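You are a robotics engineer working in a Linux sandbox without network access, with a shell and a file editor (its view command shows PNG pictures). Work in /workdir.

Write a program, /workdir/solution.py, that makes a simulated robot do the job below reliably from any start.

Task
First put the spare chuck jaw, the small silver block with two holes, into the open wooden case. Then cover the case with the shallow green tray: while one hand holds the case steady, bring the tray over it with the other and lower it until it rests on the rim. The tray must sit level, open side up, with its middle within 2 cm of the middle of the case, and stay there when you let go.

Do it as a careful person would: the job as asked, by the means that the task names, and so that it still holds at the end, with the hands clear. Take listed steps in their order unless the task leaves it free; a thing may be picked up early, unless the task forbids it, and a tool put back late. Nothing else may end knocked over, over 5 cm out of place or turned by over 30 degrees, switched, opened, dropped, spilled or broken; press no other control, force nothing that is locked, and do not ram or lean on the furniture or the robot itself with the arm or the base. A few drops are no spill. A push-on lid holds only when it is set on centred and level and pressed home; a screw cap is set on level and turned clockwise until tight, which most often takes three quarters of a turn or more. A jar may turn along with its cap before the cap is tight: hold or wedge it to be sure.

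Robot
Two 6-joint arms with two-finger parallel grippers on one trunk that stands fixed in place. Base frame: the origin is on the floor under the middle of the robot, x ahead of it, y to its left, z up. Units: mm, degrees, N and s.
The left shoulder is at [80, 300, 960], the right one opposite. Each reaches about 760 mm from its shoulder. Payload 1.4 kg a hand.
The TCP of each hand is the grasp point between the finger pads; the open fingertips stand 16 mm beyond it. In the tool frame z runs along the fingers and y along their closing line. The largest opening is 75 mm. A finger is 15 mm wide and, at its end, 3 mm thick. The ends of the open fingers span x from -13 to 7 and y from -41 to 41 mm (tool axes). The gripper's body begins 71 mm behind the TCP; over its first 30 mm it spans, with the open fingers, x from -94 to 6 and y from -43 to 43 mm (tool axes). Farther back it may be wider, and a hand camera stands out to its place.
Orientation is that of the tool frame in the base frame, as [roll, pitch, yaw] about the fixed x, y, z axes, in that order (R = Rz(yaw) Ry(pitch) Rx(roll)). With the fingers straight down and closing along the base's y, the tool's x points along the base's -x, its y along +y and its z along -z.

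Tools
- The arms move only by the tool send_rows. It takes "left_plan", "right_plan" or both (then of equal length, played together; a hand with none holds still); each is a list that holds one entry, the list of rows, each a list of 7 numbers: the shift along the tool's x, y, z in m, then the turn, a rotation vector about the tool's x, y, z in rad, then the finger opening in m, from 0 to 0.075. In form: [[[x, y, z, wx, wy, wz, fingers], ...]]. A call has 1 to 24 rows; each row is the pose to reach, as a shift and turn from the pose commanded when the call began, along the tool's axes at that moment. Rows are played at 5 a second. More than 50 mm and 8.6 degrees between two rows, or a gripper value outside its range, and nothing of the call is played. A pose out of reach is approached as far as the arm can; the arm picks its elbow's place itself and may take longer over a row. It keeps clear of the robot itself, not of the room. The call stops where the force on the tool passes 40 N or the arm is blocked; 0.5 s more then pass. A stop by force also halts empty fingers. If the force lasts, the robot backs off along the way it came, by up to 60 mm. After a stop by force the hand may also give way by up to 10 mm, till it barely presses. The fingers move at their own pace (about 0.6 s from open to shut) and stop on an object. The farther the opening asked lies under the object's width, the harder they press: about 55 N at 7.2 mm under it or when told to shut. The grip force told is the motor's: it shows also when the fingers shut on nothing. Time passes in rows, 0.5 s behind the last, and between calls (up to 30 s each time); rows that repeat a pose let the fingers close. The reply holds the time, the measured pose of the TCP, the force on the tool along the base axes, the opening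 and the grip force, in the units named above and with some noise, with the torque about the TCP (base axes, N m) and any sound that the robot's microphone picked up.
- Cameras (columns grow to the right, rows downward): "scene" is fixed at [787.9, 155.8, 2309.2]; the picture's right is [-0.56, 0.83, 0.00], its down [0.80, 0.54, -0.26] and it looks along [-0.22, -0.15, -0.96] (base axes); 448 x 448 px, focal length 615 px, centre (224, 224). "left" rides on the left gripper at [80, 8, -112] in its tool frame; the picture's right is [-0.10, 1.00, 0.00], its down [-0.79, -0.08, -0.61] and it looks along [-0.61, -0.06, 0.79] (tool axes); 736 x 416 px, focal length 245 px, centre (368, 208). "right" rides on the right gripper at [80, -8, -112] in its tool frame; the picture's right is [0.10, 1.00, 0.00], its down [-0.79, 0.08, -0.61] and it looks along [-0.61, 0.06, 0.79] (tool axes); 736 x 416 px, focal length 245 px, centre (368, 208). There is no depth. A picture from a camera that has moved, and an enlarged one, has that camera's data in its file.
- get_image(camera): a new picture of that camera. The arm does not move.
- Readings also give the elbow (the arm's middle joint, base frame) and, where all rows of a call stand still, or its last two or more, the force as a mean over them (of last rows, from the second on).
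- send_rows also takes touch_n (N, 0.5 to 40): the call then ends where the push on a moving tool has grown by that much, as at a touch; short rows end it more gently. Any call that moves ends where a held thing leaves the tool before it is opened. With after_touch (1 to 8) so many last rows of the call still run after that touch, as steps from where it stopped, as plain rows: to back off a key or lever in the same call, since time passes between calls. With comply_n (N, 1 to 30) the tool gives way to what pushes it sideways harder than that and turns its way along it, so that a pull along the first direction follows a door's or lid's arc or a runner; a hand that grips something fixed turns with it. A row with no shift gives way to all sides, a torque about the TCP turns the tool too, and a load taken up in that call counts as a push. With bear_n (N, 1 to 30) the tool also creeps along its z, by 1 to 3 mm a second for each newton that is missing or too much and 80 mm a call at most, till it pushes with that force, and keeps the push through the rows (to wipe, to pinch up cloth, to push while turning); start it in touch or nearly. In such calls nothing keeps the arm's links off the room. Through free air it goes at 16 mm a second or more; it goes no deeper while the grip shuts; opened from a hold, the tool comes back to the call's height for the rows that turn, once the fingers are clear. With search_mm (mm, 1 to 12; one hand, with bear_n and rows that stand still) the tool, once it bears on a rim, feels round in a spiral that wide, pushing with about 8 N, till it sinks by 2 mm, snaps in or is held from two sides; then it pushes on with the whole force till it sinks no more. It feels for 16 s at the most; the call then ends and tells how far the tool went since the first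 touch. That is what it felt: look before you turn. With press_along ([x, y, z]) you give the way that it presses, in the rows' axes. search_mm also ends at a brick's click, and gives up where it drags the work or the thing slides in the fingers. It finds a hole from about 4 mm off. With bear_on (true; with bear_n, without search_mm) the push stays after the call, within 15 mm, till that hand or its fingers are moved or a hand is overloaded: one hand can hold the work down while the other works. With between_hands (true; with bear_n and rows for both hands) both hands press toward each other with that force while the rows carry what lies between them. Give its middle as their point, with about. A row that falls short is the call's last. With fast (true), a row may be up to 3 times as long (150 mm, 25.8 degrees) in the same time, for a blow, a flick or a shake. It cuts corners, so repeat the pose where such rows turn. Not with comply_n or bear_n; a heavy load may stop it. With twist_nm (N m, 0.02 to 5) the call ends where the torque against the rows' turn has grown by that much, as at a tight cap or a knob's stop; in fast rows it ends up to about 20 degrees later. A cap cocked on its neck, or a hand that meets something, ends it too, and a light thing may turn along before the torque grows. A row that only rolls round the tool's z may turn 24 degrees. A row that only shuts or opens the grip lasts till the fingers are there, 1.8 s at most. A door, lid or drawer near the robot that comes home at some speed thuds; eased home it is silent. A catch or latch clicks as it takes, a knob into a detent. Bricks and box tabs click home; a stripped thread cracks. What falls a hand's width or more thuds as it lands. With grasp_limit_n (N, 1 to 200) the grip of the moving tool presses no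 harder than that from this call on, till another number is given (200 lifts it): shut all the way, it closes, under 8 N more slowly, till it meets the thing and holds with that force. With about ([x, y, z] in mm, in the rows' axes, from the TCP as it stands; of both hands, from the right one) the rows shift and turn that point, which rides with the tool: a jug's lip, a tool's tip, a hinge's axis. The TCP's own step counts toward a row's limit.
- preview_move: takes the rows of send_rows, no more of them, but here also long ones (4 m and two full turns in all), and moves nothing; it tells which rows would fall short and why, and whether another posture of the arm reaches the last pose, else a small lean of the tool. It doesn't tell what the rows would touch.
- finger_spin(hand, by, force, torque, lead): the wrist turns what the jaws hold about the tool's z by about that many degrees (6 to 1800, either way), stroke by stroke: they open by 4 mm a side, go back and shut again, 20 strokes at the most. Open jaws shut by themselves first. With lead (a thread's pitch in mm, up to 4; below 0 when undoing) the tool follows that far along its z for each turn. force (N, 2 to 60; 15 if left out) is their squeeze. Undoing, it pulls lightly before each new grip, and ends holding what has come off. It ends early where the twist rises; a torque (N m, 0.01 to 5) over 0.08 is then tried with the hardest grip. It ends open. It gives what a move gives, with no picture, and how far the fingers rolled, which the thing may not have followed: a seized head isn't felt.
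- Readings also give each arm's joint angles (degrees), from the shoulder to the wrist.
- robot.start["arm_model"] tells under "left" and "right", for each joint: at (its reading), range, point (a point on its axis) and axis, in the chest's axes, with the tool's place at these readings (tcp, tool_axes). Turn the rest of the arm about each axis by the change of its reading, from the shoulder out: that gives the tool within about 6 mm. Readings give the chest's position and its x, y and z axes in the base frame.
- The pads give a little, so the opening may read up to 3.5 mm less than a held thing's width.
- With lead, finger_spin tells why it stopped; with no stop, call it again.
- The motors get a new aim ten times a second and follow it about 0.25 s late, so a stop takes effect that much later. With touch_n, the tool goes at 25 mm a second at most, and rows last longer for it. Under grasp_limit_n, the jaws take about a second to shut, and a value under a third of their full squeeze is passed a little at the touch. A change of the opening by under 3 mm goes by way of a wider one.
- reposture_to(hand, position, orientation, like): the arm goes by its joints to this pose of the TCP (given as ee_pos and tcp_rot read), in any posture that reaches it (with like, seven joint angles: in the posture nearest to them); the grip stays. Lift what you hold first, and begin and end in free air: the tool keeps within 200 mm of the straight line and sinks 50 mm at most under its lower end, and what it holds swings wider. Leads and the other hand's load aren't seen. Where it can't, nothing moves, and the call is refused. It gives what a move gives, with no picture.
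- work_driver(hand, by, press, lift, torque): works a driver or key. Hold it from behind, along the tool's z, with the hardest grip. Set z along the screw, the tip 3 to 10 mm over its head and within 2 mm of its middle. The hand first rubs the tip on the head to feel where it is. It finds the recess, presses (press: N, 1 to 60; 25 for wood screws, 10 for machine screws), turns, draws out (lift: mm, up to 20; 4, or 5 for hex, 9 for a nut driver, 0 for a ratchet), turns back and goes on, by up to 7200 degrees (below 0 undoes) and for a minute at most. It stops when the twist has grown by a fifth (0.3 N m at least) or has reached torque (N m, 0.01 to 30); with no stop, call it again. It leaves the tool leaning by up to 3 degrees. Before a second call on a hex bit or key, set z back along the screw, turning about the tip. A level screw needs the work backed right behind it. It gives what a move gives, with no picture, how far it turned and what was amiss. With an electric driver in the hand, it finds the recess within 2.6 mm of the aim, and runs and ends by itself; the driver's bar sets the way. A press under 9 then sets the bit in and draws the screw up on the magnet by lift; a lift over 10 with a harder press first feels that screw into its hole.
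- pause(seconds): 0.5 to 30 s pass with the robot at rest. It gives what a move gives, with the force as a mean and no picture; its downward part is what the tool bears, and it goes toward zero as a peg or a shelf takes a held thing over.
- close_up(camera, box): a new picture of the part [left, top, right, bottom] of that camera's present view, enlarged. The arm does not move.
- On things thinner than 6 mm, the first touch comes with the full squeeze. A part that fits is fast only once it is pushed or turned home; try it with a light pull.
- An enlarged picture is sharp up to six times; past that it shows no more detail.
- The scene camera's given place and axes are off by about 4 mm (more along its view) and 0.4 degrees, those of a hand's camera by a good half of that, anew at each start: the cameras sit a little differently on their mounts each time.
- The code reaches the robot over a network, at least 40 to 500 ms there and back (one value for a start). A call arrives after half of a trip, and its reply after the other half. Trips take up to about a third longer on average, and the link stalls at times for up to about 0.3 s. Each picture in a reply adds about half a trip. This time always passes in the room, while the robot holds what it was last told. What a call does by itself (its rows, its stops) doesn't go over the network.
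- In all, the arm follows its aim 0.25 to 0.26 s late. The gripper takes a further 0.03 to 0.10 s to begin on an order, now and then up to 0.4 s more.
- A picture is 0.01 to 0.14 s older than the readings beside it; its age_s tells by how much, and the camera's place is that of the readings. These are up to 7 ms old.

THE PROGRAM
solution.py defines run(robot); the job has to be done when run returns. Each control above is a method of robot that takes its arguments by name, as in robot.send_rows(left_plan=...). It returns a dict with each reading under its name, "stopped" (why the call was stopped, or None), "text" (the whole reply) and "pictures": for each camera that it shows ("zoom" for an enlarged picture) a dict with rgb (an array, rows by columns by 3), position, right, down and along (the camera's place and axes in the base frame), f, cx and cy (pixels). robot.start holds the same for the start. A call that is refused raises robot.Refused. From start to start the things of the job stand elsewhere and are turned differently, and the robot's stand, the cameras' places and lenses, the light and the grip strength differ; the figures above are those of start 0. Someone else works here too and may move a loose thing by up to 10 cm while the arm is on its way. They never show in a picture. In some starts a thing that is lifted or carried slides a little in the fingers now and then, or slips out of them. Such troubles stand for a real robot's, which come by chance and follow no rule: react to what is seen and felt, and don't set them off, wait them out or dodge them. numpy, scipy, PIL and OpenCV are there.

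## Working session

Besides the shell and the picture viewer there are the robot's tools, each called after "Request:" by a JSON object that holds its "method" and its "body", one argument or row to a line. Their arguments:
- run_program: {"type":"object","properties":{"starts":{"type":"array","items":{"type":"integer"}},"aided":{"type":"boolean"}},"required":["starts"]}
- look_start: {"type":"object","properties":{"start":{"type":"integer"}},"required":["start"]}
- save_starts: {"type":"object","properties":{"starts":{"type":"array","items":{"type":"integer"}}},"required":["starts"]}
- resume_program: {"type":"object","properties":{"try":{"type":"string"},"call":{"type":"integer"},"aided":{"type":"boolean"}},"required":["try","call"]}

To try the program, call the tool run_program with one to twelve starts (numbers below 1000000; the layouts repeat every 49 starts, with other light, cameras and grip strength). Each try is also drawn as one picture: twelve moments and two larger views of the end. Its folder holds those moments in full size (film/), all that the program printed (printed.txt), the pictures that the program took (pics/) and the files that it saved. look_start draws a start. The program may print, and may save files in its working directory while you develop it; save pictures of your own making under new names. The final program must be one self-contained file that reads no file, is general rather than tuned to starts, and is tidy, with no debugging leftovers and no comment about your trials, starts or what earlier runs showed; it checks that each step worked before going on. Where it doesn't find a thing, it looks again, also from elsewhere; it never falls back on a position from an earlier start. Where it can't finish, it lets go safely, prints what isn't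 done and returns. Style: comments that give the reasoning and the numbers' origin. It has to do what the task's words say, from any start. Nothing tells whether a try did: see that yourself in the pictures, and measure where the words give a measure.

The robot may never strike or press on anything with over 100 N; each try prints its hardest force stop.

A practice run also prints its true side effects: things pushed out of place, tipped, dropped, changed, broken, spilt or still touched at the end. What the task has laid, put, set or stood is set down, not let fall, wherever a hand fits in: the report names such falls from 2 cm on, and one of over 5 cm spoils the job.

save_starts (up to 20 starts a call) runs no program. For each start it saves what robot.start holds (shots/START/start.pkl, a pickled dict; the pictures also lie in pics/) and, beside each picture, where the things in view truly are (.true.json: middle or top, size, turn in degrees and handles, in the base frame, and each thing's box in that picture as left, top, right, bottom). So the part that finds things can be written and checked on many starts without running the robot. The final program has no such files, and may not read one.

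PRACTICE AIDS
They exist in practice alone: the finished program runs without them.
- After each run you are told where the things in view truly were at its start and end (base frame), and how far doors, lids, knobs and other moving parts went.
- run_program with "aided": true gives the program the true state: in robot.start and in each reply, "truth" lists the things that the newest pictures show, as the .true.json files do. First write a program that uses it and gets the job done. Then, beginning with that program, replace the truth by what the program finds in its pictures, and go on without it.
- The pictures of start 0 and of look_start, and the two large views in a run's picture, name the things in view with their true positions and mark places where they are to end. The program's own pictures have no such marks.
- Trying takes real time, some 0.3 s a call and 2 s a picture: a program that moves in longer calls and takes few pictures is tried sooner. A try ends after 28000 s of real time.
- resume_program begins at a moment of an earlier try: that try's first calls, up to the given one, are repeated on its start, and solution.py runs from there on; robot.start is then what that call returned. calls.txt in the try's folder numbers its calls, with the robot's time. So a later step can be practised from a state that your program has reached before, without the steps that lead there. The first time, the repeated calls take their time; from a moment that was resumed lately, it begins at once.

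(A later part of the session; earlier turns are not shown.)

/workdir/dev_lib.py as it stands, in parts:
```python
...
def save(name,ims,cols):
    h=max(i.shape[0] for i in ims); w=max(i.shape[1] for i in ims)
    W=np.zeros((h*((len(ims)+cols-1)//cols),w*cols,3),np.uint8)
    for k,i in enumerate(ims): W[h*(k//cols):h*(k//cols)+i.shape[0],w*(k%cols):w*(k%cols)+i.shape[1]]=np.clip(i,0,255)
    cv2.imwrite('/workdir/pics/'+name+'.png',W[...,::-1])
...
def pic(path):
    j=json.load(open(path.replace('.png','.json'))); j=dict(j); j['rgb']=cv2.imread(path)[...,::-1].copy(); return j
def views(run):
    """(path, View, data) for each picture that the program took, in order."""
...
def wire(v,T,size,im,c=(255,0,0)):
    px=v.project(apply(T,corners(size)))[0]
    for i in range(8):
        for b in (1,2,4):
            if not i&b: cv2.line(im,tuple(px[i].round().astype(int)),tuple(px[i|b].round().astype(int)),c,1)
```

Request:
{"method": "resume_program", "body": {
  "try": "017_start36",
  "call": 25,
  "aided": true
}}

```text
start 36: the program ran to its end; ended at 44 s after 1 calls; force stops 0; side effects: soft jaw is still touched; picture: runs/021_start36/film.png
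truly, at the start (base frame, mm): soft chuck jaw middle [428.0, 11.0, 820.0], turned 13.0 degrees; small wooden case middle [540.0, 152.0, 849.0], turned -180.0 degrees; finished parts tray middle [537.0, 531.0, 822.0], turned -90.0 degrees; deburrer switch middle [648.0, -190.0, 842.0], turned to -40.0 degrees (shut -40.0, open 40.0); gauge slide middle [688.0, 105.0, 845.0], slid to 0.0 (shut 0.0, open 56.0); deburring cone middle [740.0, -190.0, 918.0], turned to 0.0 degrees (shut 0.0, open 360.0); parts scale tare button middle [664.0, 555.0, 819.0], slid to -0.0 (shut 0.0, open 2.0); sponge middle [830.0, 192.0, 816.0]
truly, at the end (base frame, mm): soft chuck jaw middle [422.0, 15.0, 918.0], turned 26.0 degrees; small wooden case middle [540.0, 152.0, 849.0], turned -180.0 degrees; finished parts tray middle [537.0, 531.0, 822.0], turned -90.0 degrees; gauge slide middle [688.0, 105.0, 845.0], slid to 0.0 (shut 0.0, open 56.0); home key middle [305.0, -709.0, 1073.0], slid to -0.0 (shut 0.0, open 3.0); chip conveyor key middle [328.0, -709.0, 1073.0], slid to -0.0 (shut 0.0, open 3.0); lamp key middle [351.0, -709.0, 1073.0], slid to -0.0 (shut 0.0, open 3.0); deburrer switch middle [648.0, -190.0, 842.0], turned to -40.0 degrees (shut -40.0, open 40.0); coolant key middle [373.0, -709.0, 1073.0], slid to -0.0 (shut 0.0, open 3.0); door key middle [396.0, -709.0, 1073.0], slid to -0.0 (shut 0.0, open 3.0); panel key on its tie wire middle [310.0, -718.0, 1119.0], turned to 0.0 degrees (shut 0.0, open 6.0); chuck key middle [419.0, -709.0, 1073.0], slid to -0.0 (shut 0.0, open 3.0); drives on key middle [458.0, -711.0, 1065.0], slid to -0.0 (shut 0.0, open 3.0); deburring cone middle [740.0, -190.0, 918.0], turned to 0.0 degrees (shut 0.0, open 360.0); way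 oil key middle [474.0, -730.0, 1176.0], slid to -0.0 (shut 0.0, open 3.0)
truly, parts that move: deburrer switch turns from -40 (shut) to 40 (open) degrees: -40 at the start, -40 to -40 on the way, -40 at the end; gauge slide slides from 0 (shut) to 56 (open) mm: 0 at the start, 0 to 0 on the way, 0 at the end; deburring cone turns from 0 (shut) to 360 (open) degrees: 0 at the start, 0 to 0 on the way, 0 at the end; parts scale tare button slides from 0 (shut) to 2 (open) mm: -0 at the start, -0 to -0 on the way, -0 at the end; home key slides from 0 (shut) to 3 (open) mm: -0 at the start, -0 to -0 on the way, -0 at the end; chip conveyor key slides from 0 (shut) to 3 (open) mm: -0 at the start, -0 to -0 on the way, -0 at the end; lamp key slides from 0 (shut) to 3 (open) mm: -0 at the start, -0 to -0 on the way, -0 at the end; coolant key slides from 0 (shut) to 3 (open) mm: -0 at the start, -0 to -0 on the way, -0 at the end
[398.1, -7.0, 957.2] 31.2 [([422.0, 15.0, 918.0], 26.0, 1)] ['stopped', 'text', 'taken']
```

```bash
cd /workdir && ls runs/020_start36/pics runs/021_start36/pics | tr '\n' ' '; cat > dev_x6.py <<'E'
from dev_lib import *
ims=[]
for r in ('020_start36','021_start36'):
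    p=sorted(glob.glob(f'runs/{r}/pics/*left.png'))[-1]; ims.append(pic(p)['rgb'][20:330,200:540])
for run in ('015_start36','015_start15','015_start16','015_start20','015_start25','017_start26','017_start32','017_start33','017_start38','015_start58'):
    for k,(p,v,d) in enumerate(views('runs/'+run)):
        if d['own'] and (L:=d['hands'][d['own']][2]) and L[0][0]<100:
            im=v.rgb.copy(); wire(v,d['hands'][d['own']][0]@L[1],L[0],im); ims.append(im[20:330,200:540]); break
save('x1',ims,4)
E
python3 dev_x6.py
```

```text
runs/020_start36/pics: 032_left.json 032_left.png  runs/021_start36/pics: 034_left.json 034_left.png 
```

View /workdir/pics/x1.png

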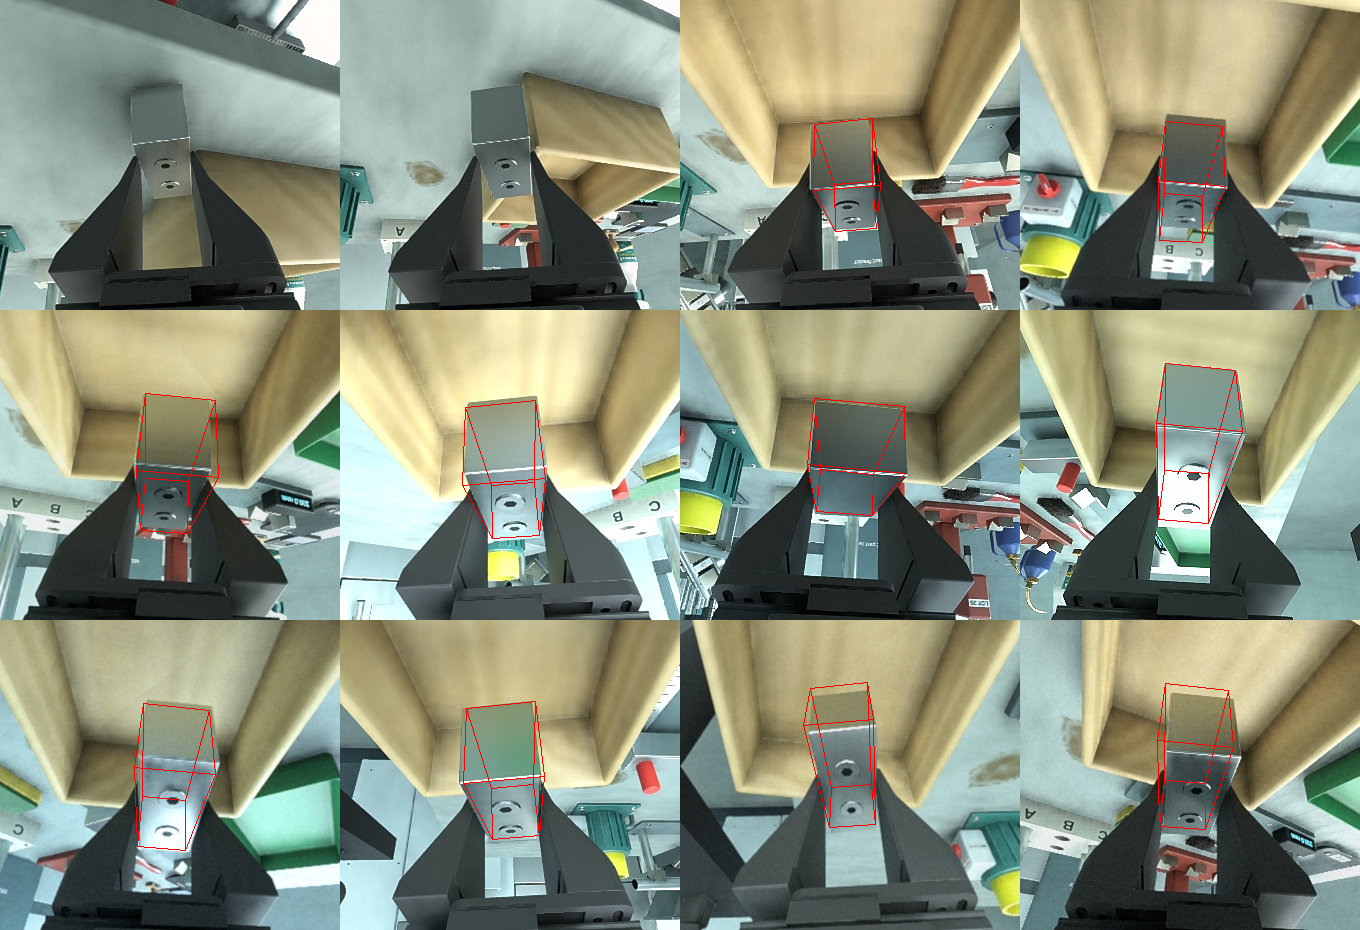

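```bash
cd /workdir && ls && wc -l src/*.py && cat src/a_geom.py
```

```text
__pycache__
build.sh
calib.pkl
dbg
dev_a.py
dev_lib.py
dev_mc.py
dev_share.py
dev_sheet.py
dev_t8.py
dev_t9.py
dev_x1.py
dev_x2.py
dev_x3.py
dev_x4.py
dev_x5.py
dev_x6.py
lg.sh
old
pics
runs
shots
solution.py
src
src_v1
src_v2
src_v3
start0
  278 src/a_geom.py
  413 src/b_vision.py
  298 src/c_plan.py
   53 src/d_calib.py
  252 src/e_hand.py
  518 src/f_job.py
 1812 total
"""Put the spare chuck jaw into the wooden case, then cover the case with the green tray.

The scene camera places the things. The motors' readings are off by up to 25 mm and 7 degrees, so each hand
learns its own error from what its camera sees of those things. Grasps and ways are chosen for reach and
clearance. Every step begins with a look at how things stand, so that a slip, a thing that has been moved or
a failed grasp only leads to another try.

Units are mm, degrees and newtons. Poses are 4 x 4 matrices in the base frame.
"""
import collections
import contextlib
import copy
import functools
import itertools

import cv2
import numpy as np
from scipy.spatial.transform import Rotation

UP = np.array([0.0, 0.0, 1.0])
BENCH = 800.0                              # height of the bench top
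JAW = np.array([78.0, 32.0, 40.0])         # length, width, height of the three things
CASE = np.array([200.0, 200.0, 98.0])
TRAY = np.array([330.0, 170.0, 45.0])
CASE_WALL, CASE_FLOOR, TRAY_WALL = 10.0, 10.0, 3.0     # thicknesses
RIM = BENCH + CASE[2]


def unit(v):
    return v / np.maximum(np.linalg.norm(v, axis=-1, keepdims=True), 1e-9)


def turn(axis, degrees):
    return Rotation.from_rotvec(np.radians(degrees) * np.asarray(axis, float)).as_matrix()


def turn_between(a, b):
    """The least turn that takes direction a to direction b."""
    axis = np.cross(a, b)
    return turn(unit(axis), np.degrees(np.arctan2(np.linalg.norm(axis), np.dot(a, b))))


def pose(position, rotation=np.eye(3)):
    T = np.eye(4)
    T[:3, :3], T[:3, 3] = rotation, position
    return T


def inv(T):
    return pose(-T[:3, :3].T @ T[:3, 3], T[:3, :3].T)


def apply(T, points):
    return np.asarray(points) @ T[:3, :3].T + T[:3, 3]


def shifted(T, shift):
    T = np.array(T)
    T[..., :3, 3] += shift
    return T


def raised(T, by):
    return shifted(T, by * UP)


def backed(T, by):
    """A hand's pose drawn back along its fingers."""
    return T @ pose([0, 0, -by])


def rotvec(R):
    return Rotation.from_matrix(R).as_rotvec(degrees=True)


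def gap(A, B):
    """Distance and angle between two poses."""
    return (np.linalg.norm(A[:3, 3] - B[:3, 3]), np.linalg.norm(rotvec(A[:3, :3].T @ B[:3, :3])))


def difference(A, B):
    """The shift and the turn, in base axes, that take pose A to pose B."""
    return np.concatenate([B[:3, 3] - A[:3, 3], rotvec(B[:3, :3] @ A[:3, :3].T)])


def moved(T, step, pivot):
    """A pose after such a shift and turn, the turn being about a pivot."""
    R = Rotation.from_rotvec(step[3:], degrees=True).as_matrix()
    return pose(pivot + step[:3] + R @ (T[:3, 3] - pivot), R @ T[:3, :3])


def blend(A, B, t):
    R = A[:3, :3] @ Rotation.from_rotvec(t * rotvec(A[:3, :3].T @ B[:3, :3]), degrees=True).as_matrix()
    return pose(A[:3, 3] + t * (B[:3, 3] - A[:3, 3]), R)


def heading(T):
    return np.degrees(np.arctan2(T[1, 0], T[0, 0]))


def tilt(T):
    return np.degrees(np.arccos(np.clip(T[2, 2], -1, 1)))


def standing(xy, yaw, z=BENCH):
    """Pose of an upright thing. A thing's origin is the middle of its underside."""
    return pose([xy[0], xy[1], z], turn(UP, yaw))


def corners(size):
    return np.array([[x, y, z] for x in (-.5, .5) for y in (-.5, .5) for z in (0, 1)]) * size


# Corners are ordered like the bits of their index, so the two ends of an edge differ in one bit.
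EDGES = [[i, i | bit] for i in range(8) for bit in (1, 2, 4) if not i & bit]


def combinations(*values):
    return np.array(list(itertools.product(*values)))


def tool(yaw, lean=0.0, roll=0.0):
    """Fingers down, camera behind, then leaning towards the heading `yaw` and rolled about it."""
    return turn(UP, yaw) @ turn([1, 0, 0], roll) @ turn([0, 1, 0], -lean) @ np.diag([-1.0, 1.0, -1.0])


# ---------------------------------------------------------------- shapes as balls (x, y, z, radius)

def spread_along(ends, spacing):
    return np.linspace(ends[0], ends[-1], 2 + int(np.linalg.norm(ends[-1] - ends[0]) / spacing))


def as_balls(points, radius=0.0):
    return np.concatenate([points, np.full(np.shape(points)[:-1] + (1,), radius)], -1)


def box_balls(size, spacing=20.0):
    """Points on the edges and the underside of a thing."""
    edges = [spread_along(corners(size)[edge], spacing) for edge in EDGES]
    under = combinations(*(np.arange(spacing - half, half, spacing) for half in size[:2] / 2), [0])
    return as_balls(np.vstack(edges + [under.reshape(-1, 3)]))


def placed(T, balls):
    """Balls carried by one pose or a stack of poses."""
    centres = balls[:, :3] @ np.swapaxes(T[..., :3, :3], -1, -2) + T[..., None, :3, 3]
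    return np.concatenate([centres, np.broadcast_to(balls[:, 3:], centres.shape[:-1] + (1,))], -1)


def between(a, b):
    """Least distance between a set of balls, or a stack of such sets, and one other set. Every third ball will do."""
    a, b = a[..., ::3, :], b[::3]
    squares = (a[..., None, :3] ** 2).sum(-1) + (b[:, :3] ** 2).sum(-1) - 2 * a[..., :3] @ b[:, :3].T
    return (np.sqrt(np.maximum(squares, 0)) - a[..., 3:] - b[:, 3]).min((-1, -2))


def box_distance(poses, size, balls):
    """Least distance between a set of balls and a thing at each of a stack of poses."""
    local = (balls[:, :3] - poses[:, None, :3, 3]) @ poses[:, :3, :3] - size[2] / 2 * UP
    over = abs(local) - size / 2
    return (np.linalg.norm(np.maximum(over, 0), axis=-1) + np.minimum(over.max(-1), 0) - balls[:, 3]).min(-1)


# ---------------------------------------------------------------- the arms

# Link lengths from robot.start["arm_model"]. The wrist's last two axes meet in a point
# that lies in the arm's upright plane, so the joints follow from a pose in closed form.
UPPER, FORE, FORE_RISE, WRIST = 264.0, 245.0, 60.0, 74.0
WRIST_CENTRE = np.array([-44.0, 0.0, -166.3])      # in the tool frame
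LOWER = np.hypot(FORE, FORE_RISE)
STRAIGHT = np.degrees(np.arctan2(FORE_RISE, FORE))
# Ranges of swing, shoulder, elbow, wrist pitch, wrist yaw and roll.
LOW = np.array([-140.0, -88.0, STRAIGHT, -88.0, -88.0, -118.0])
HIGH = np.array([140.0, 118.0, 175.0, 88.0, 88.0, 118.0])
LINK_RADII = (45.0, 50.0, 45.0, 40.0, 36.0)        # upper arm, elbow, forearm, wrist, wrist motor

# A finger's cross-sections, measured in pictures of the hand: z, least x, greatest x, thickness.
FINGER = np.array([[16, -12, 6, 3], [0, -21, 7, 7], [-20, -34, 8, 12], [-40, -49, 9, 18],
                   [-55, -68, 10, 22], [-69, -95, 11, 25]], float)


def hand_parts(opening):
    """The hand as convex parts in the tool frame, each a set of points and a radius round them."""
    parts = []
    for side in (-1, 1):
        rings = [[[x, side * (opening / 2 + y), z] for x in (x0, x1) for y in (0, t)] for z, x0, x1, t in FINGER]
        parts += [(np.array(a + b), 0.0) for a, b in zip(rings, rings[1:])]
    wide = max(46.0, opening / 2 + 25)
    parts.append((combinations((-95, 10), (-wide, wide), (-69, -80)), 0.0))
    parts.append((combinations((-95, 8), (-46, 46), (-80, -101)), 0.0))
    parts.append((np.array([[-44.0, 0, -110], [-44, 0, -180]]), 31.0))
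    return parts


class Arm:
    """The geometry of one arm. Most methods take one pose or a stack of poses."""

    def __init__(self, name):
        self.name, self.side = name, 1.0 if name == "left" else -1.0
        self.base = np.array([60.0, 300.0 * self.side, 960.0])
        camera = np.array([[87.0, 8 * self.side, -120]])
        self.camera_parts = [(camera, 17.0), (np.vstack([camera, [-20, 0, -120]]), 5.0)]    # with its stalk
        self.offsets, self.shift = np.zeros(6), np.zeros(3)    # errors of its joints and of the scene camera
        self.doubts = []                                       # poses from which a step has failed

    def joints(self, T):
        """Joint angles. Where the arm is too short, the elbow is a degree past straight for each mm lacking."""
        x, z = T[..., :3, 0], T[..., :3, 2]
        d = T[..., :3, 3] + T[..., :3, :3] @ WRIST_CENTRE - self.base
        swing = np.arctan2(d[..., 1], d[..., 0])
        out = np.stack([np.cos(swing), np.sin(swing), 0 * swing], -1)
        pitch = np.arctan2(-z[..., 2], (z * out).sum(-1))
        yaw = np.arcsin(np.clip((z * np.cross(UP, out)).sum(-1), -1, 1))
        x0 = -np.sin(pitch)[..., None] * out - np.cos(pitch)[..., None] * UP
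        roll = np.arctan2((np.cross(x0, x) * z).sum(-1), (x0 * x).sum(-1))
        r = (d * out).sum(-1) - 20.0 - WRIST * np.cos(pitch)
        h = d[..., 2] + WRIST * np.sin(pitch)
        span = np.hypot(r, h)
        bend = np.arccos(np.clip((span ** 2 - UPPER ** 2 - LOWER ** 2) / (2 * UPPER * LOWER), -1, 1))
        bend = bend - np.radians(np.clip(span - UPPER - LOWER, 0, 30))
        shoulder = np.arctan2(r, h) - np.arctan2(LOWER * np.sin(bend), UPPER + LOWER * np.cos(bend))
        elbow = bend + np.radians(STRAIGHT)
        return np.degrees(np.stack([swing, shoulder, elbow, pitch - shoulder - elbow + np.pi / 2, yaw, roll], -1))

    def slack(self, T):
        """Degrees left to the nearest end of a joint. Near straight the elbow yields little reach and the force
        reading runs wild, so there it is the reach left that counts, 20 mm like 12 degrees."""
        q = self.joints(shifted(T, -self.shift)) - self.offsets
        bend = q[..., 2] - STRAIGHT
        left = np.where(bend > 0, (UPPER + LOWER) * (1 - np.cos(np.radians(bend) / 2)), bend)
        return np.minimum(np.minimum(q - LOW, HIGH - q).min(-1), 0.6 * left)

    def points(self, q):
        """Shoulder, elbow, forearm's bend, wrist pitch joint, wrist centre and outer motor, for joint angles."""
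        swing, shoulder, elbow, wrist = np.moveaxis(np.radians(q[..., :4, None]), -2, 0)
        out = np.cos(swing) * [1, 0, 0] + np.sin(swing) * [0, 1, 0]
        points = [self.base + 20.0 * out]
        fore = shoulder + elbow - np.pi / 2
        for angle, ahead, above in ((shoulder, 0, UPPER), (fore, 0, FORE_RISE), (fore, FORE, 0),
                                    (fore + wrist, WRIST, 0), (fore + wrist, 0, 65.0)):
            cos, sin = np.cos(angle), np.sin(angle)
            points.append(points[-1] + (ahead * cos + above * sin) * out + (above * cos - ahead * sin) * UP)
        return np.stack(points, -2)

    def tool_pose(self, q):
        R = Rotation.from_euler("ZYZ", [q[0], q[1] + q[2] + q[3] - 90, q[4]], degrees=True).as_matrix()
        R = R @ turn([1, 0, 0], q[5]) @ turn([0, 1, 0], 90)
        return pose(self.points(q)[4] - R @ WRIST_CENTRE, R)

    def inward(self, T):
        """The level direction in which the arm draws in without a turn of its swing or its roll."""
        return unit((self.base - apply(T, WRIST_CENTRE)) * [1, 1, 0])

    @functools.lru_cache(None)
    def hand_balls(self, opening):
        """The hand in the tool frame; parts without a radius are given by points on their edges."""
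        balls = []
        for points, radius in hand_parts(opening) + self.camera_parts:
            if radius:
                dots = spread_along(points, 15.0)
            elif np.ptp(points[:, 1]) < 40:      # a finger is thin, so the edges across it are left out
                dots = np.vstack([spread_along(points[[i, j]], 11.0) for i, j in EDGES if j - i > 1])
            else:
                dots = np.vstack([spread_along(points[edge], 24.0) for edge in EDGES])
            balls.append(as_balls(dots, radius))
        return np.unique(np.vstack(balls).round(1), axis=0)

    def body(self, T, opening):
        """The hand and the arm from the elbow on, as balls in the base frame."""
        points = self.points(self.joints(T))
        links = [as_balls(np.linspace(points[..., k, :], points[..., k + 1, :], count, axis=-2), LINK_RADII[k])
                 for k, count in ((1, 3), (2, 9), (3, 3), (4, 3))]
        return np.concatenate([placed(T, self.hand_balls(round(opening)))] + links, -2)

    def trust(self, T):
        """A factor on the merit of poses: a half for each failure within about 25 mm and 15 degrees."""
        scale = np.array([1 / 0.37] * 3 + [1 / 25])
        return np.prod([1 - 0.5 * np.exp(-(((T - D) * scale) ** 2).sum((-1, -2))) for D in self.doubts], 0)
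```

```bash
cd /workdir && cat src/b_vision.py
```

```text
# ---------------------------------------------------------------- pictures

class View:
    """A picture with its camera."""

    def __init__(self, picture):
        self.rgb = np.asarray(picture["rgb"], np.float32)
        axes = np.array([picture["right"], picture["down"], picture["along"]], float).T
        self.T = pose(picture["position"], Rotation.from_matrix(axes).as_matrix())
        self.f = float(picture["f"])
        self.centre = np.array([picture["cx"], picture["cy"]], float)
        self.size = np.array(self.rgb.shape[1::-1])
        self.hidden = np.zeros(self.rgb.shape[:2], np.uint8)
        self.white = np.ones(3, np.float32)

    def project(self, points):
        """Pixels and depths of points."""
        local = apply(inv(self.T), points)
        return self.centre + self.f * local[..., :2] / np.maximum(local[..., 2:], 1e-3), local[..., 2]

    def on_plane(self, pixels, z):
        """Where the rays through pixels meet the level plane at height z."""
        flat = (np.asarray(pixels, float) - self.centre) / self.f
        rays = np.concatenate([flat, np.ones_like(flat[..., :1])], -1) @ self.T[:3, :3].T
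        return self.T[:3, 3] + rays * (z - self.T[2, 3]) / np.minimum(rays[..., 2:], -1e-3)

    def at_height(self, T, z):
        """A pose slid along the line of sight to height z."""
        ray = T[:3, 3] - self.T[:3, 3]
        return shifted(T, ray * (z - T[2, 3]) / ray[2])

    def sample(self, image, pixels, outside=0.0):
        at = (np.asarray(pixels) - 0.5).astype(np.float32)
        flat = at.reshape(1, -1, 2) if at.ndim < 3 else at
        values = cv2.remap(image, flat, None, cv2.INTER_LINEAR, borderValue=outside)
        return values.reshape(at.shape[:-1] + image.shape[2:])

    def paint(self, points, radius=0.0, into=None):
        """Fill the picture of the convex hull of points, grown by a radius in mm."""
        mask = np.zeros_like(self.hidden) if into is None else into
        pixels, depth = self.project(points)
        ahead = depth > 15
        if ahead.any():
            ring = np.exp(2j * np.pi * np.arange(10) / 10)
            grown = (pixels[ahead] @ [1, 1j])[:, None] + ring * (radius * self.f / depth[ahead, None])
            grown = np.clip(np.stack([grown.real, grown.imag], -1).reshape(-1, 2) - 0.5, -9000, 9000)
            cv2.fillConvexPoly(mask, cv2.convexHull(np.round(grown * 8).astype(np.int32)), 1, shift=3)
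        return mask

    def grey(self):
        """The camera's colour cast: bench, floor and walls are grey and fill most of a whole picture."""
        pixels = self.rgb[::4, ::4].reshape(-1, 3)
        top, low = pixels.max(1), pixels.min(1)
        dull = pixels[(low > 50) & (top < 245) & (top - low < 0.33 * top) & (pixels[:, 0] < pixels[:, 2] + 8)]
        if len(dull) < 50:
            return np.ones(3, np.float32)
        return np.median(dull / dull.mean(1, keepdims=True), 0)

    def channels(self):
        return np.moveaxis(cv2.GaussianBlur(self.rgb, (0, 0), 0.7) / self.white, -1, 0)

    def tint(self, name):
        """A thing's colour against grey of any brightness. It is linear, so it is at half height on an edge."""
        r, g, b = self.channels()
        return g - (r + b) / 2 if name == "tray" else r - b

    def colour(self, name):
        """Positive on pixels that have a thing's colour, negative elsewhere."""
        r, g, b = self.channels()
        total = r + g + b + 30
        if name == "tray":
            return (np.minimum(g - r, g - b) - 4) / total - 0.045
        if name == "case":
            # Overexposed wood loses half its warmth. Overexposed white gains some once the cast is taken out,
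            # so blue has to be low as it came, too.
            red, blue = r * self.white[0], b * self.white[2]
            warm = np.minimum(r - b - np.where(red > 248, 0.035, 0.075) * total, red - blue - 0.025 * total)
            return np.minimum(warm, 3 * np.minimum(r - 0.97 * g, g - 0.66 * r)) / total
        if name == "red":
            return (r - 1.6 * np.maximum(g, b)) / total
        return np.minimum(np.minimum(r, g) - 2 * b, 2 * (r - 0.9 * g)) / total     # yellow

    def mask(self, name):
        """1 on the pixels of a thing's colour and on white highlights between them."""
        mask = (self.colour(name) > 0).astype(np.uint8)
        return mask | cv2.morphologyEx(mask, cv2.MORPH_CLOSE, np.ones((15, 15))) & (self.rgb.min(-1) > 225)

    def hide(self, arm, T, opening, margin):
        """Mark what an arm covers, with a margin in mm."""
        for points, radius in hand_parts(opening):
            self.paint(apply(T, points), radius + margin, self.hidden)
        if np.linalg.norm(self.T[:3, 3] - T[:3, 3]) > 160:      # not this hand's own camera
            for points, radius in arm.camera_parts:
                self.paint(apply(T, points), radius + margin, self.hidden)
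            links = arm.points(arm.joints(T))
            for k, radius in enumerate(LINK_RADII):
                self.paint(spread_along(links[k:k + 2], 40.0), radius + margin, self.hidden)

    def without_tray(self):
        """This picture with the tray marked as hiding what is under it."""
        view = copy.copy(self)
        view.hidden = self.hidden | cv2.dilate(self.mask("tray"), np.ones((5, 5)))
        return view

    def covers(self, points):
        """The share of these points that is in the picture and not hidden."""
        pixels, depth = self.project(points)
        return np.mean((self.sample(self.hidden.astype(np.float32), pixels, 1.0) < 0.5) & (depth > 25))


# Size; radii of the lower, upper and upright edges; how far the walls draw in towards the foot.
# The tray has a rolled lip that stands out by 1 mm.
SHAPES = {"case": (CASE, (3.0, 4.0, 4.0), 0.0), "tray": (TRAY + [2, 2, 0], (2.0, 1.0, 9.0), 4.0)}


def outline(name, T, eye, spacing=4.0):
    """Points along a thing's outline as seen from eye, in the thing's frame,
    each with its edge's direction and the outward normal there."""
    size, rounding, taper = SHAPES[name]
    eye = apply(inv(T), eye)
    points, alongs, normals = [], [], []
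    for k in range(3):
        for signs in ((-1, -1), (-1, 1), (1, -1), (1, 1)):
            faces = np.delete(np.eye(3), k, 0) * np.array(signs)[:, None]
            ends = faces.sum(0) + np.outer([-1, 1], np.eye(3)[k])
            radius = rounding[2 if k == 2 else int(ends[0, 2] > 0)]
            ends = ends * (size / 2 - np.outer(ends[:, 2] < 0, [taper, taper, 0])) + size[2] / 2 * UP
            faces = unit(faces - np.outer(faces[:, 2] == 0, UP) * taper / size[2])
            # An edge is on the outline where one of its two faces is turned to the eye and the other is not.
            if np.prod(faces @ (eye - ends[0])) > 0:
                continue
            along, length = unit(ends[1] - ends[0]), np.linalg.norm(ends[1] - ends[0])
            axis = ends[0] - radius * faces.sum(0)
            normal = unit(np.cross(along, eye - axis))
            normal *= np.sign(normal @ faces.sum(0))
            trim = 2 + rounding[0 if k == 2 else 2]
            steps = np.arange(trim, length - trim, spacing)
            if name == "tray" and k == 0 and signs[1] < 0:
                steps = steps[abs(steps - length / 2) > 60]     # a white label covers the middle of a long wall
            points.append(axis + radius * normal + steps[:, None] * along)
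            alongs.append(np.tile(along, (len(steps), 1)))
            normals.append(np.tile(normal, (len(steps), 1)))
    return np.vstack(points), np.vstack(alongs), np.vstack(normals)


class Fit:
    """A fitted pose, with what supports it."""

    def __init__(self, T, share=0.0, seen=0.0, weight=np.zeros((6, 6)), pull=np.zeros(6)):
        self.T = T
        self.share = share      # part of the outline in view that was found where the pose has it
        self.seen = seen        # length of outline found, mm
        # What the picture alone says of the step from the starting pose: weight @ step = pull.
        self.weight, self.pull = weight, pull


def find_edges(view, name, maps, T, scope):
    """For points on the outline of a pose, the nearest place across it where the thing's colour ends.
    Gives the points, their normals in the picture, the edges' pixels and which were found."""
    inside, tint = maps
    points, alongs, normals = outline(name, T, view.T[:3, 3])
    pixels, depth = view.project(apply(T, points))
    along = unit(view.project(apply(T, points + alongs))[0] - pixels)
    across = along[:, ::-1] * [1, -1]
    across *= np.sign(((view.project(apply(T, points + normals))[0] - pixels) * across).sum(1))[:, None]
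    hidden = view.hidden.astype(np.float32)
    keep = (depth > 25) & (view.sample(hidden, pixels, 1.0) < 0.5)
    points, pixels, across = points[keep], pixels[keep], across[keep]
    if len(points) == 0:
        return points, across, pixels, np.zeros(0, bool)
    steps = np.arange(-scope - 4, scope + 5)
    lines = pixels[:, None] + steps[None, :, None] * across[:, None]
    runs = np.lib.stride_tricks.sliding_window_view
    window = runs(view.sample(inside, lines), 9, axis=1)
    blocked = runs(view.sample(hidden, lines, 1.0), 9, axis=1).max(-1) > 0.1
    step = (window[..., :4].mean(-1) - window[..., 5:].mean(-1)) * ~blocked
    offsets = steps[4:-4]
    best = np.argmax(np.where(step > 0.6, step - 0.3 * abs(offsets) / scope, 0), 1)
    rows = np.arange(len(best))
    found = step[rows, best] > 0.6
    edges = pixels + offsets[best, None] * across
    # The mask's rim depends on its threshold; the steepest fall of the tint does not.
    # Shading on the rounded edges puts that fall half a pixel inside the outline.
    fine = np.arange(-3.5, 3.6, 0.5)
    profile = view.sample(tint, edges[:, None] + fine[None, :, None] * across[:, None])
    fall = np.maximum(profile[:, :-1] - profile[:, 1:], 0) ** 2 + 1e-6
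    edges = edges + ((fall @ (fine[1:] - 0.25)) / fall.sum(1) + 0.5)[:, None] * across
    clear = ~blocked[:, scope]
    return points[clear | found], across[clear | found], edges[clear | found], found[clear | found]


def fit_outline(view, name, start, sigma, pivot, scope):
    """Move the pose `start` until its outline lies on the rim of the thing's colour. sigma says how far
    start may be out (3 shifts, 3 turns about pivot); it holds whatever the picture leaves open.
    Edges are sought within `scope` pixels at first, then ever closer."""
    maps = view.mask(name).astype(np.float32), view.tint(name)
    sigma, step = np.asarray(sigma, float), np.zeros(6)
    for r in [r for r in (80, 80, 56, 40, 40, 28, 20, 14, 10, 7, 5, 4, 4) if r <= scope]:
        points, across, edges, found = find_edges(view, name, maps, moved(start, step, pivot), r)
        if found.sum() < 12:
            return Fit(start)
        points, across, edges = points[found], across[found], edges[found]

        def misses(x):
            return ((view.project(apply(moved(start, x, pivot), points))[0] - edges) * across).sum(1)

        for _ in range(3):
            miss = misses(step)
            slopes = np.stack([(misses(step + 0.01 * e) - miss) / 0.01 for e in np.eye(6)], 1)
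            # Neighbouring points err alike, so a dozen of them count as one measurement good to 0.7 px.
            weight = 1 / (1 + (miss / (0.3 * r)) ** 2) ** 2 / (12 * max(0.7, 0.1 * r) ** 2)
            normal = slopes.T @ (weight[:, None] * slopes) + np.diag(sigma ** -2)
            step = step - np.linalg.solve(normal, slopes.T @ (weight * miss) + step / sigma ** 2)
    good = (abs(misses(step)) < 2.0).sum()
    return Fit(moved(start, step, pivot), good / len(found), 4.0 * good, normal - np.diag(sigma ** -2), normal @ step)


def fit_from_afar(view, name, start, scope=28):
    """Fit place and heading in the scene camera. Its distance is uncertain by about 8 mm, which changes
    a thing's size in the picture: the fit may slide along the line of sight, and is slid back afterwards."""
    fit = fit_outline(view, name, start, [30, 30, 8, 0.3, 0.3, 15], start[:3, 3], scope)
    fit.T = view.at_height(fit.T, start[2, 3])
    return fit


def fit_freely(view, start):
    """Fit the tray with its tilt and height left open, from several tilts: it may lean on something.
    Its size in the scene camera gives its height to about 15 mm, its outline the tilt to about 4 degrees."""
    middle = apply(start, TRAY[2] / 2 * UP)
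    tilted = [moved(start, np.append([0, 0, 0], start[:3, :2] @ angles), middle)
              for angles in ((0, 0), (25, 0), (-25, 0), (0, 15), (0, -15))]
    return max((fit_outline(view, "tray", T, [40] * 3 + [12] * 3, middle, 56) for T in tilted), key=lambda fit: fit.seen)


def despeckled(mask):
    return cv2.morphologyEx(mask.astype(np.uint8), cv2.MORPH_OPEN, np.ones((3, 3)))


def overlap(view, name, T):
    """How well the patch of a thing's colour matches its shape at this pose, where it can be seen: 0 to 1.
    An outline may fit on two edges when the thing has slid along them; its area does not."""
    shape = (view.paint(apply(T, corners(SHAPES[name][0]))) > 0) & (view.hidden == 0)
    labels = cv2.connectedComponents(despeckled(view.mask(name) & (view.hidden == 0)))[1]
    patch = np.isin(labels, labels[shape]) & (labels > 0)
    return (patch & shape).sum() / max((patch | shape).sum(), 1)


def opening_of(view, case):
    """The pixels that are seen through the case's opening."""
    return view.paint(apply(case, corners(CASE - [26, 26, 0])[1::2])) > 0


def foreign_area(view, case):
    """Area in mm2 of the largest patch seen through the case's opening that is not wood, nor dark like a finger."""
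    inside = opening_of(view, case)
    wood = view.colour("case") > 0
    if not (inside & wood).any():
        return 0.0
    light = view.rgb.mean(-1)
    mask = inside & ~wood & (view.hidden == 0) & (light > 0.45 * np.median(light[inside & wood]))
    stats = cv2.connectedComponentsWithStats(despeckled(mask))[2]
    depth = view.project(case[:3, 3] + JAW[2] * UP)[1]
    return stats[1:, cv2.CC_STAT_AREA].max(initial=0) * (depth / view.f) ** 2


# The part of the bench that is searched: all that the arms reach, x and y.
WORK_LOW, WORK_HIGH = np.array([200.0, -560.0]), np.array([780.0, 800.0])


def search_box(view, name, z=BENCH):
    """Find the case or the tray standing level at height z anywhere in the work area: a Fit, or None."""
    size = SHAPES[name][0]
    mask = despeckled(view.mask(name) & (view.hidden == 0))
    count, labels, stats, middles = cv2.connectedComponentsWithStats(mask)
    places = view.on_plane(middles, z + size[2] / 2)[:, :2]
    blobs = [k for k in range(1, count) if np.all((places[k] > WORK_LOW) & (places[k] < WORK_HIGH))]
    if not blobs:
        return None
    # Each pixel votes for or against being covered by the thing; hidden pixels abstain.
    votes = np.where(view.hidden > 0, 0, 2.0 * mask - 1).astype(np.float32)
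    biggest = max(blobs, key=lambda k: stats[k, cv2.CC_STAT_AREA])
    home, best = places[biggest], (0.0, None)
    for yaw in range(0, 90 if name == "case" else 180, 10):
        T = standing(home, yaw, z)
        shape = view.paint(apply(T, corners(size)))
        x, y, w, h = cv2.boundingRect(shape)
        if w * h == 0:
            continue
        total = cv2.filter2D(votes, -1, shape[y:y + h, x:x + w].astype(np.float32), anchor=(0, 0),
                             borderType=cv2.BORDER_CONSTANT)
        top, left = max(0, y - h), max(0, x - w)
        _, score, _, (u, v) = cv2.minMaxLoc(total[top:y + h, left:x + w])
        if score / shape.sum() > best[0]:
            middle = middles[biggest] + (left + u - x, top + v - y)
            best = (score / shape.sum(), standing(view.on_plane(middle, z + size[2] / 2), yaw, z))
    if best[0] < 0.2:
        return None
    return fit_from_afar(view, name, best[1], 14)


def search_machines(view):
    """The x and y of the deburrer's axis, from its yellow cup, its red switch and the gauge's red knob,
    of which any one may be out of sight; None if too little of them shows."""
    axes = np.stack(np.meshgrid(np.arange(520, 920, 3.0), np.arange(-480, 0, 3.0)), -1)
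    red, yellow = ((view.colour(name) > 0).astype(np.float32) for name in ("red", "yellow"))
    ring = [(np.cos(a), np.sin(a)) for a in np.arange(12) * np.pi / 6]

    def share(mask, offsets):
        at = [np.concatenate([axes + (x, y), np.full(axes.shape[:2] + (1,), z)], -1) for x, y, z in offsets]
        return np.mean([view.sample(mask, view.project(points)[0]) for points in at], 0)

    score = share(yellow, [(34 * x, 34 * y, 932) for x, y in ring])
    score -= share(yellow, [(62 * x, 62 * y, 932) for x, y in ring])
    for (x0, y0, z), radius in (((-92, 0, 845), 10), ((-75, 295, 884), 5)):
        score += share(red, [(x0 + radius * x, y0 + radius * y, z) for x, y in ring])
        score -= 1.5 * share(red, [(x0 + 35 * x, y0 + 35 * y, z) for x, y in ring])
    _, best, _, (column, row) = cv2.minMaxLoc(cv2.GaussianBlur(score, (0, 0), 1.0))
    return axes[row, column] if best > 0.9 else None


HOLES = 15.0       # the jaw's two dark sockets lie this far either side of its middle


def search_jaw(view, low, high, size=JAW, marked=True, cell=1.5, floor=BENCH):
    """The likeliest places of the jaw between the corners low and high, as (score, pose), best first.
    Its silver mirrors the room and may be as grey as the bench, so the marks are two dark spots on a plain
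    face, and edges round that face. After a fall the spots may not be on top; then only the edges count."""
    middle = (np.asarray(low) + high) / 2
    steps = np.arange(-1, 1, cell / (np.linalg.norm(high - middle) + 60)) * (np.linalg.norm(high - middle) + 60)
    grid = np.stack(np.meshgrid(steps, steps), -1)
    pixels, depth = view.project(np.concatenate([grid + middle, np.full(grid.shape[:2] + (1,), floor + size[2])], -1))
    blur = max(0.5, 0.4 * cell * view.f / max(np.median(depth), 50))
    rgb = view.sample(cv2.GaussianBlur(view.rgb, (0, 0), blur), pixels) / view.white
    light = np.log(rgb.mean(-1) + 12)
    unfit = (view.sample(view.hidden.astype(np.float32), pixels, 1.0) > 0.3) | (depth < 25)
    unfit |= (np.ptp(rgb, axis=-1) > 0.3 * rgb.max(-1)) | (rgb.mean(-1) < 0.35 * np.median(view.rgb))
    disc = cv2.getStructuringElement(cv2.MORPH_ELLIPSE, (int(12 / cell) | 1,) * 2)
    spots = cv2.GaussianBlur(cv2.morphologyEx(light, cv2.MORPH_BLACKHAT, disc), (0, 0), 1.2 / cell)
    slack_disc = np.ones((3, 3))
    length, width = int(size[0] / cell), int(size[1] / cell)
    found = []
    for yaw in range(0, 180, 5):
        spin = cv2.getRotationMatrix2D((-steps[0] / cell,) * 2, yaw, 1.0)
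        level, dark, bad = (cv2.warpAffine(a.astype(np.float32), spin, light.shape, borderMode=cv2.BORDER_REPLICATE)
                            for a in (light, spots, unfit))
        across, along = (np.minimum(abs(cv2.Sobel(level, -1, dx, 1 - dx)) / 0.4, 1) for dx in (0, 1))

        def both(image, offset, axis):
            return [np.roll(image, sign * round(offset / cell), axis) for sign in (-1, 1)]

        sides = both(cv2.dilate(cv2.blur(across - along, (length - 4, 1)), slack_disc), size[1] / 2, 0)
        sides += both(cv2.dilate(cv2.blur(along - across, (1, width - 4)), slack_disc), size[0] / 2, 1)
        edges = np.mean(np.sqrt(np.maximum(sides, 0)), 0)
        rough = np.maximum(across, along)
        if marked:
            holes = np.minimum(*both(cv2.dilate(dark, slack_disc), HOLES, 1))
            plain = np.mean(both(cv2.blur(rough, (int(8 / cell), int(20 / cell))), 29, 1), 0)
            score = np.sqrt(np.clip(holes / 0.5, 0, 1)) * (edges - 0.5 * plain)
        else:
            score = edges - cv2.blur(rough, (length - int(10 / cell), width - int(10 / cell)))
        score -= 2 * np.maximum(cv2.blur(bad, (length, width)) - 0.12, 0)
        _, best, _, at = cv2.minMaxLoc(score)
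        xy = middle + turn(UP, yaw)[:2, :2] @ (steps[0] + cell * np.array(at))
        if np.all((xy > low) & (xy < high)):
            found.append((best, standing(xy, yaw, floor)))
    found.sort(key=lambda item: -item[0])
    return [(score, T) for k, (score, T) in enumerate(found)
            if all(gap(T, other)[0] > 30 for _, other in found[:k])][:3]


def edge_score(view, slopes, T, size, shifts):
    """How clearly the visible edges of a box show in the picture, from 0 to 1, for each of many shifts of it."""
    eye, ends, pieces = apply(inv(T), view.T[:3, 3]), corners(size), []
    for a, b in ends[EDGES]:
        outward = np.sign(a - size[2] / 2 * UP) * (a == b)
        if (outward * unit(eye - a)).max() > 0.05:
            # Along a piece of some 30 mm the brightness steps one way, so its slope is averaged with its sign.
            count = int(np.linalg.norm(b - a) / 30)
            pieces.append(np.linspace(a, b, 8 * count + 2)[1:-1].reshape(count, 8, 3))
    pieces = apply(T, np.concatenate(pieces))
    pixels = view.project(pieces)[0]
    along = unit(pixels[:, -1] - pixels[:, 0])
    slope = view.sample(slopes, view.project(pieces.reshape(-1, 3) + shifts[:, None])[0])
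    slope = slope.reshape(len(shifts), len(pieces), 8, 2).mean(2)
    step = np.maximum(abs((slope * along[:, ::-1] * [1, -1]).sum(-1)) - abs((slope * along).sum(-1)), 0)
    return (step / (step + 0.02)).mean(1)      # a step of 5 % in brightness counts half


def fit_jaw(view, T, size):
    """Fit the jaw's whole box in a hand's picture, which gives its distance too: first coarsely within
    26 mm of the pose T, then finely. Gives the score and the pose."""
    ray = unit(apply(T, size[2] / 2 * UP) - view.T[:3, 3])
    across = unit(np.cross(ray, view.T[:3, 1]))
    axes = np.array([across, np.cross(ray, across), ray])
    free = 1 - cv2.dilate(view.hidden, np.ones((5, 5)))
    for blur, step, wide, deep, yaw in ((1.8, 2, 26, 24, 8), (1.0, 1, 3, 9, 3)):
        light = cv2.GaussianBlur(np.log(view.rgb.mean(-1) + 20), (0, 0), blur)
        slopes = np.stack(np.gradient(light)[::-1], -1) * free[..., None] * np.float32(blur)
        sideways = np.arange(-wide, wide + 1, step)
        shifts = combinations(sideways, sideways, np.arange(-deep, deep + 1, 3 * step)) @ axes
        turned = [T @ standing((0, 0), angle, 0) for angle in np.linspace(-yaw, yaw, 5)]
        scores = np.array([edge_score(view, slopes, start, size, shifts) for start in turned])
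        i, j = np.unravel_index(scores.argmax(), scores.shape)
        T = shifted(turned[i], shifts[j])
    return scores.max(), T


def point_fit(expected, seen, pivot):
    """A Fit that says no more than that a point is seen, to about 2 mm, away from where it was expected."""
    slopes = np.hstack([np.eye(3), np.radians(np.cross(np.eye(3), expected - pivot)).T]) / 2.0
    return Fit(pose(seen), weight=slopes.T @ slopes, pull=slopes.T @ (seen - expected) / 2.0)
```

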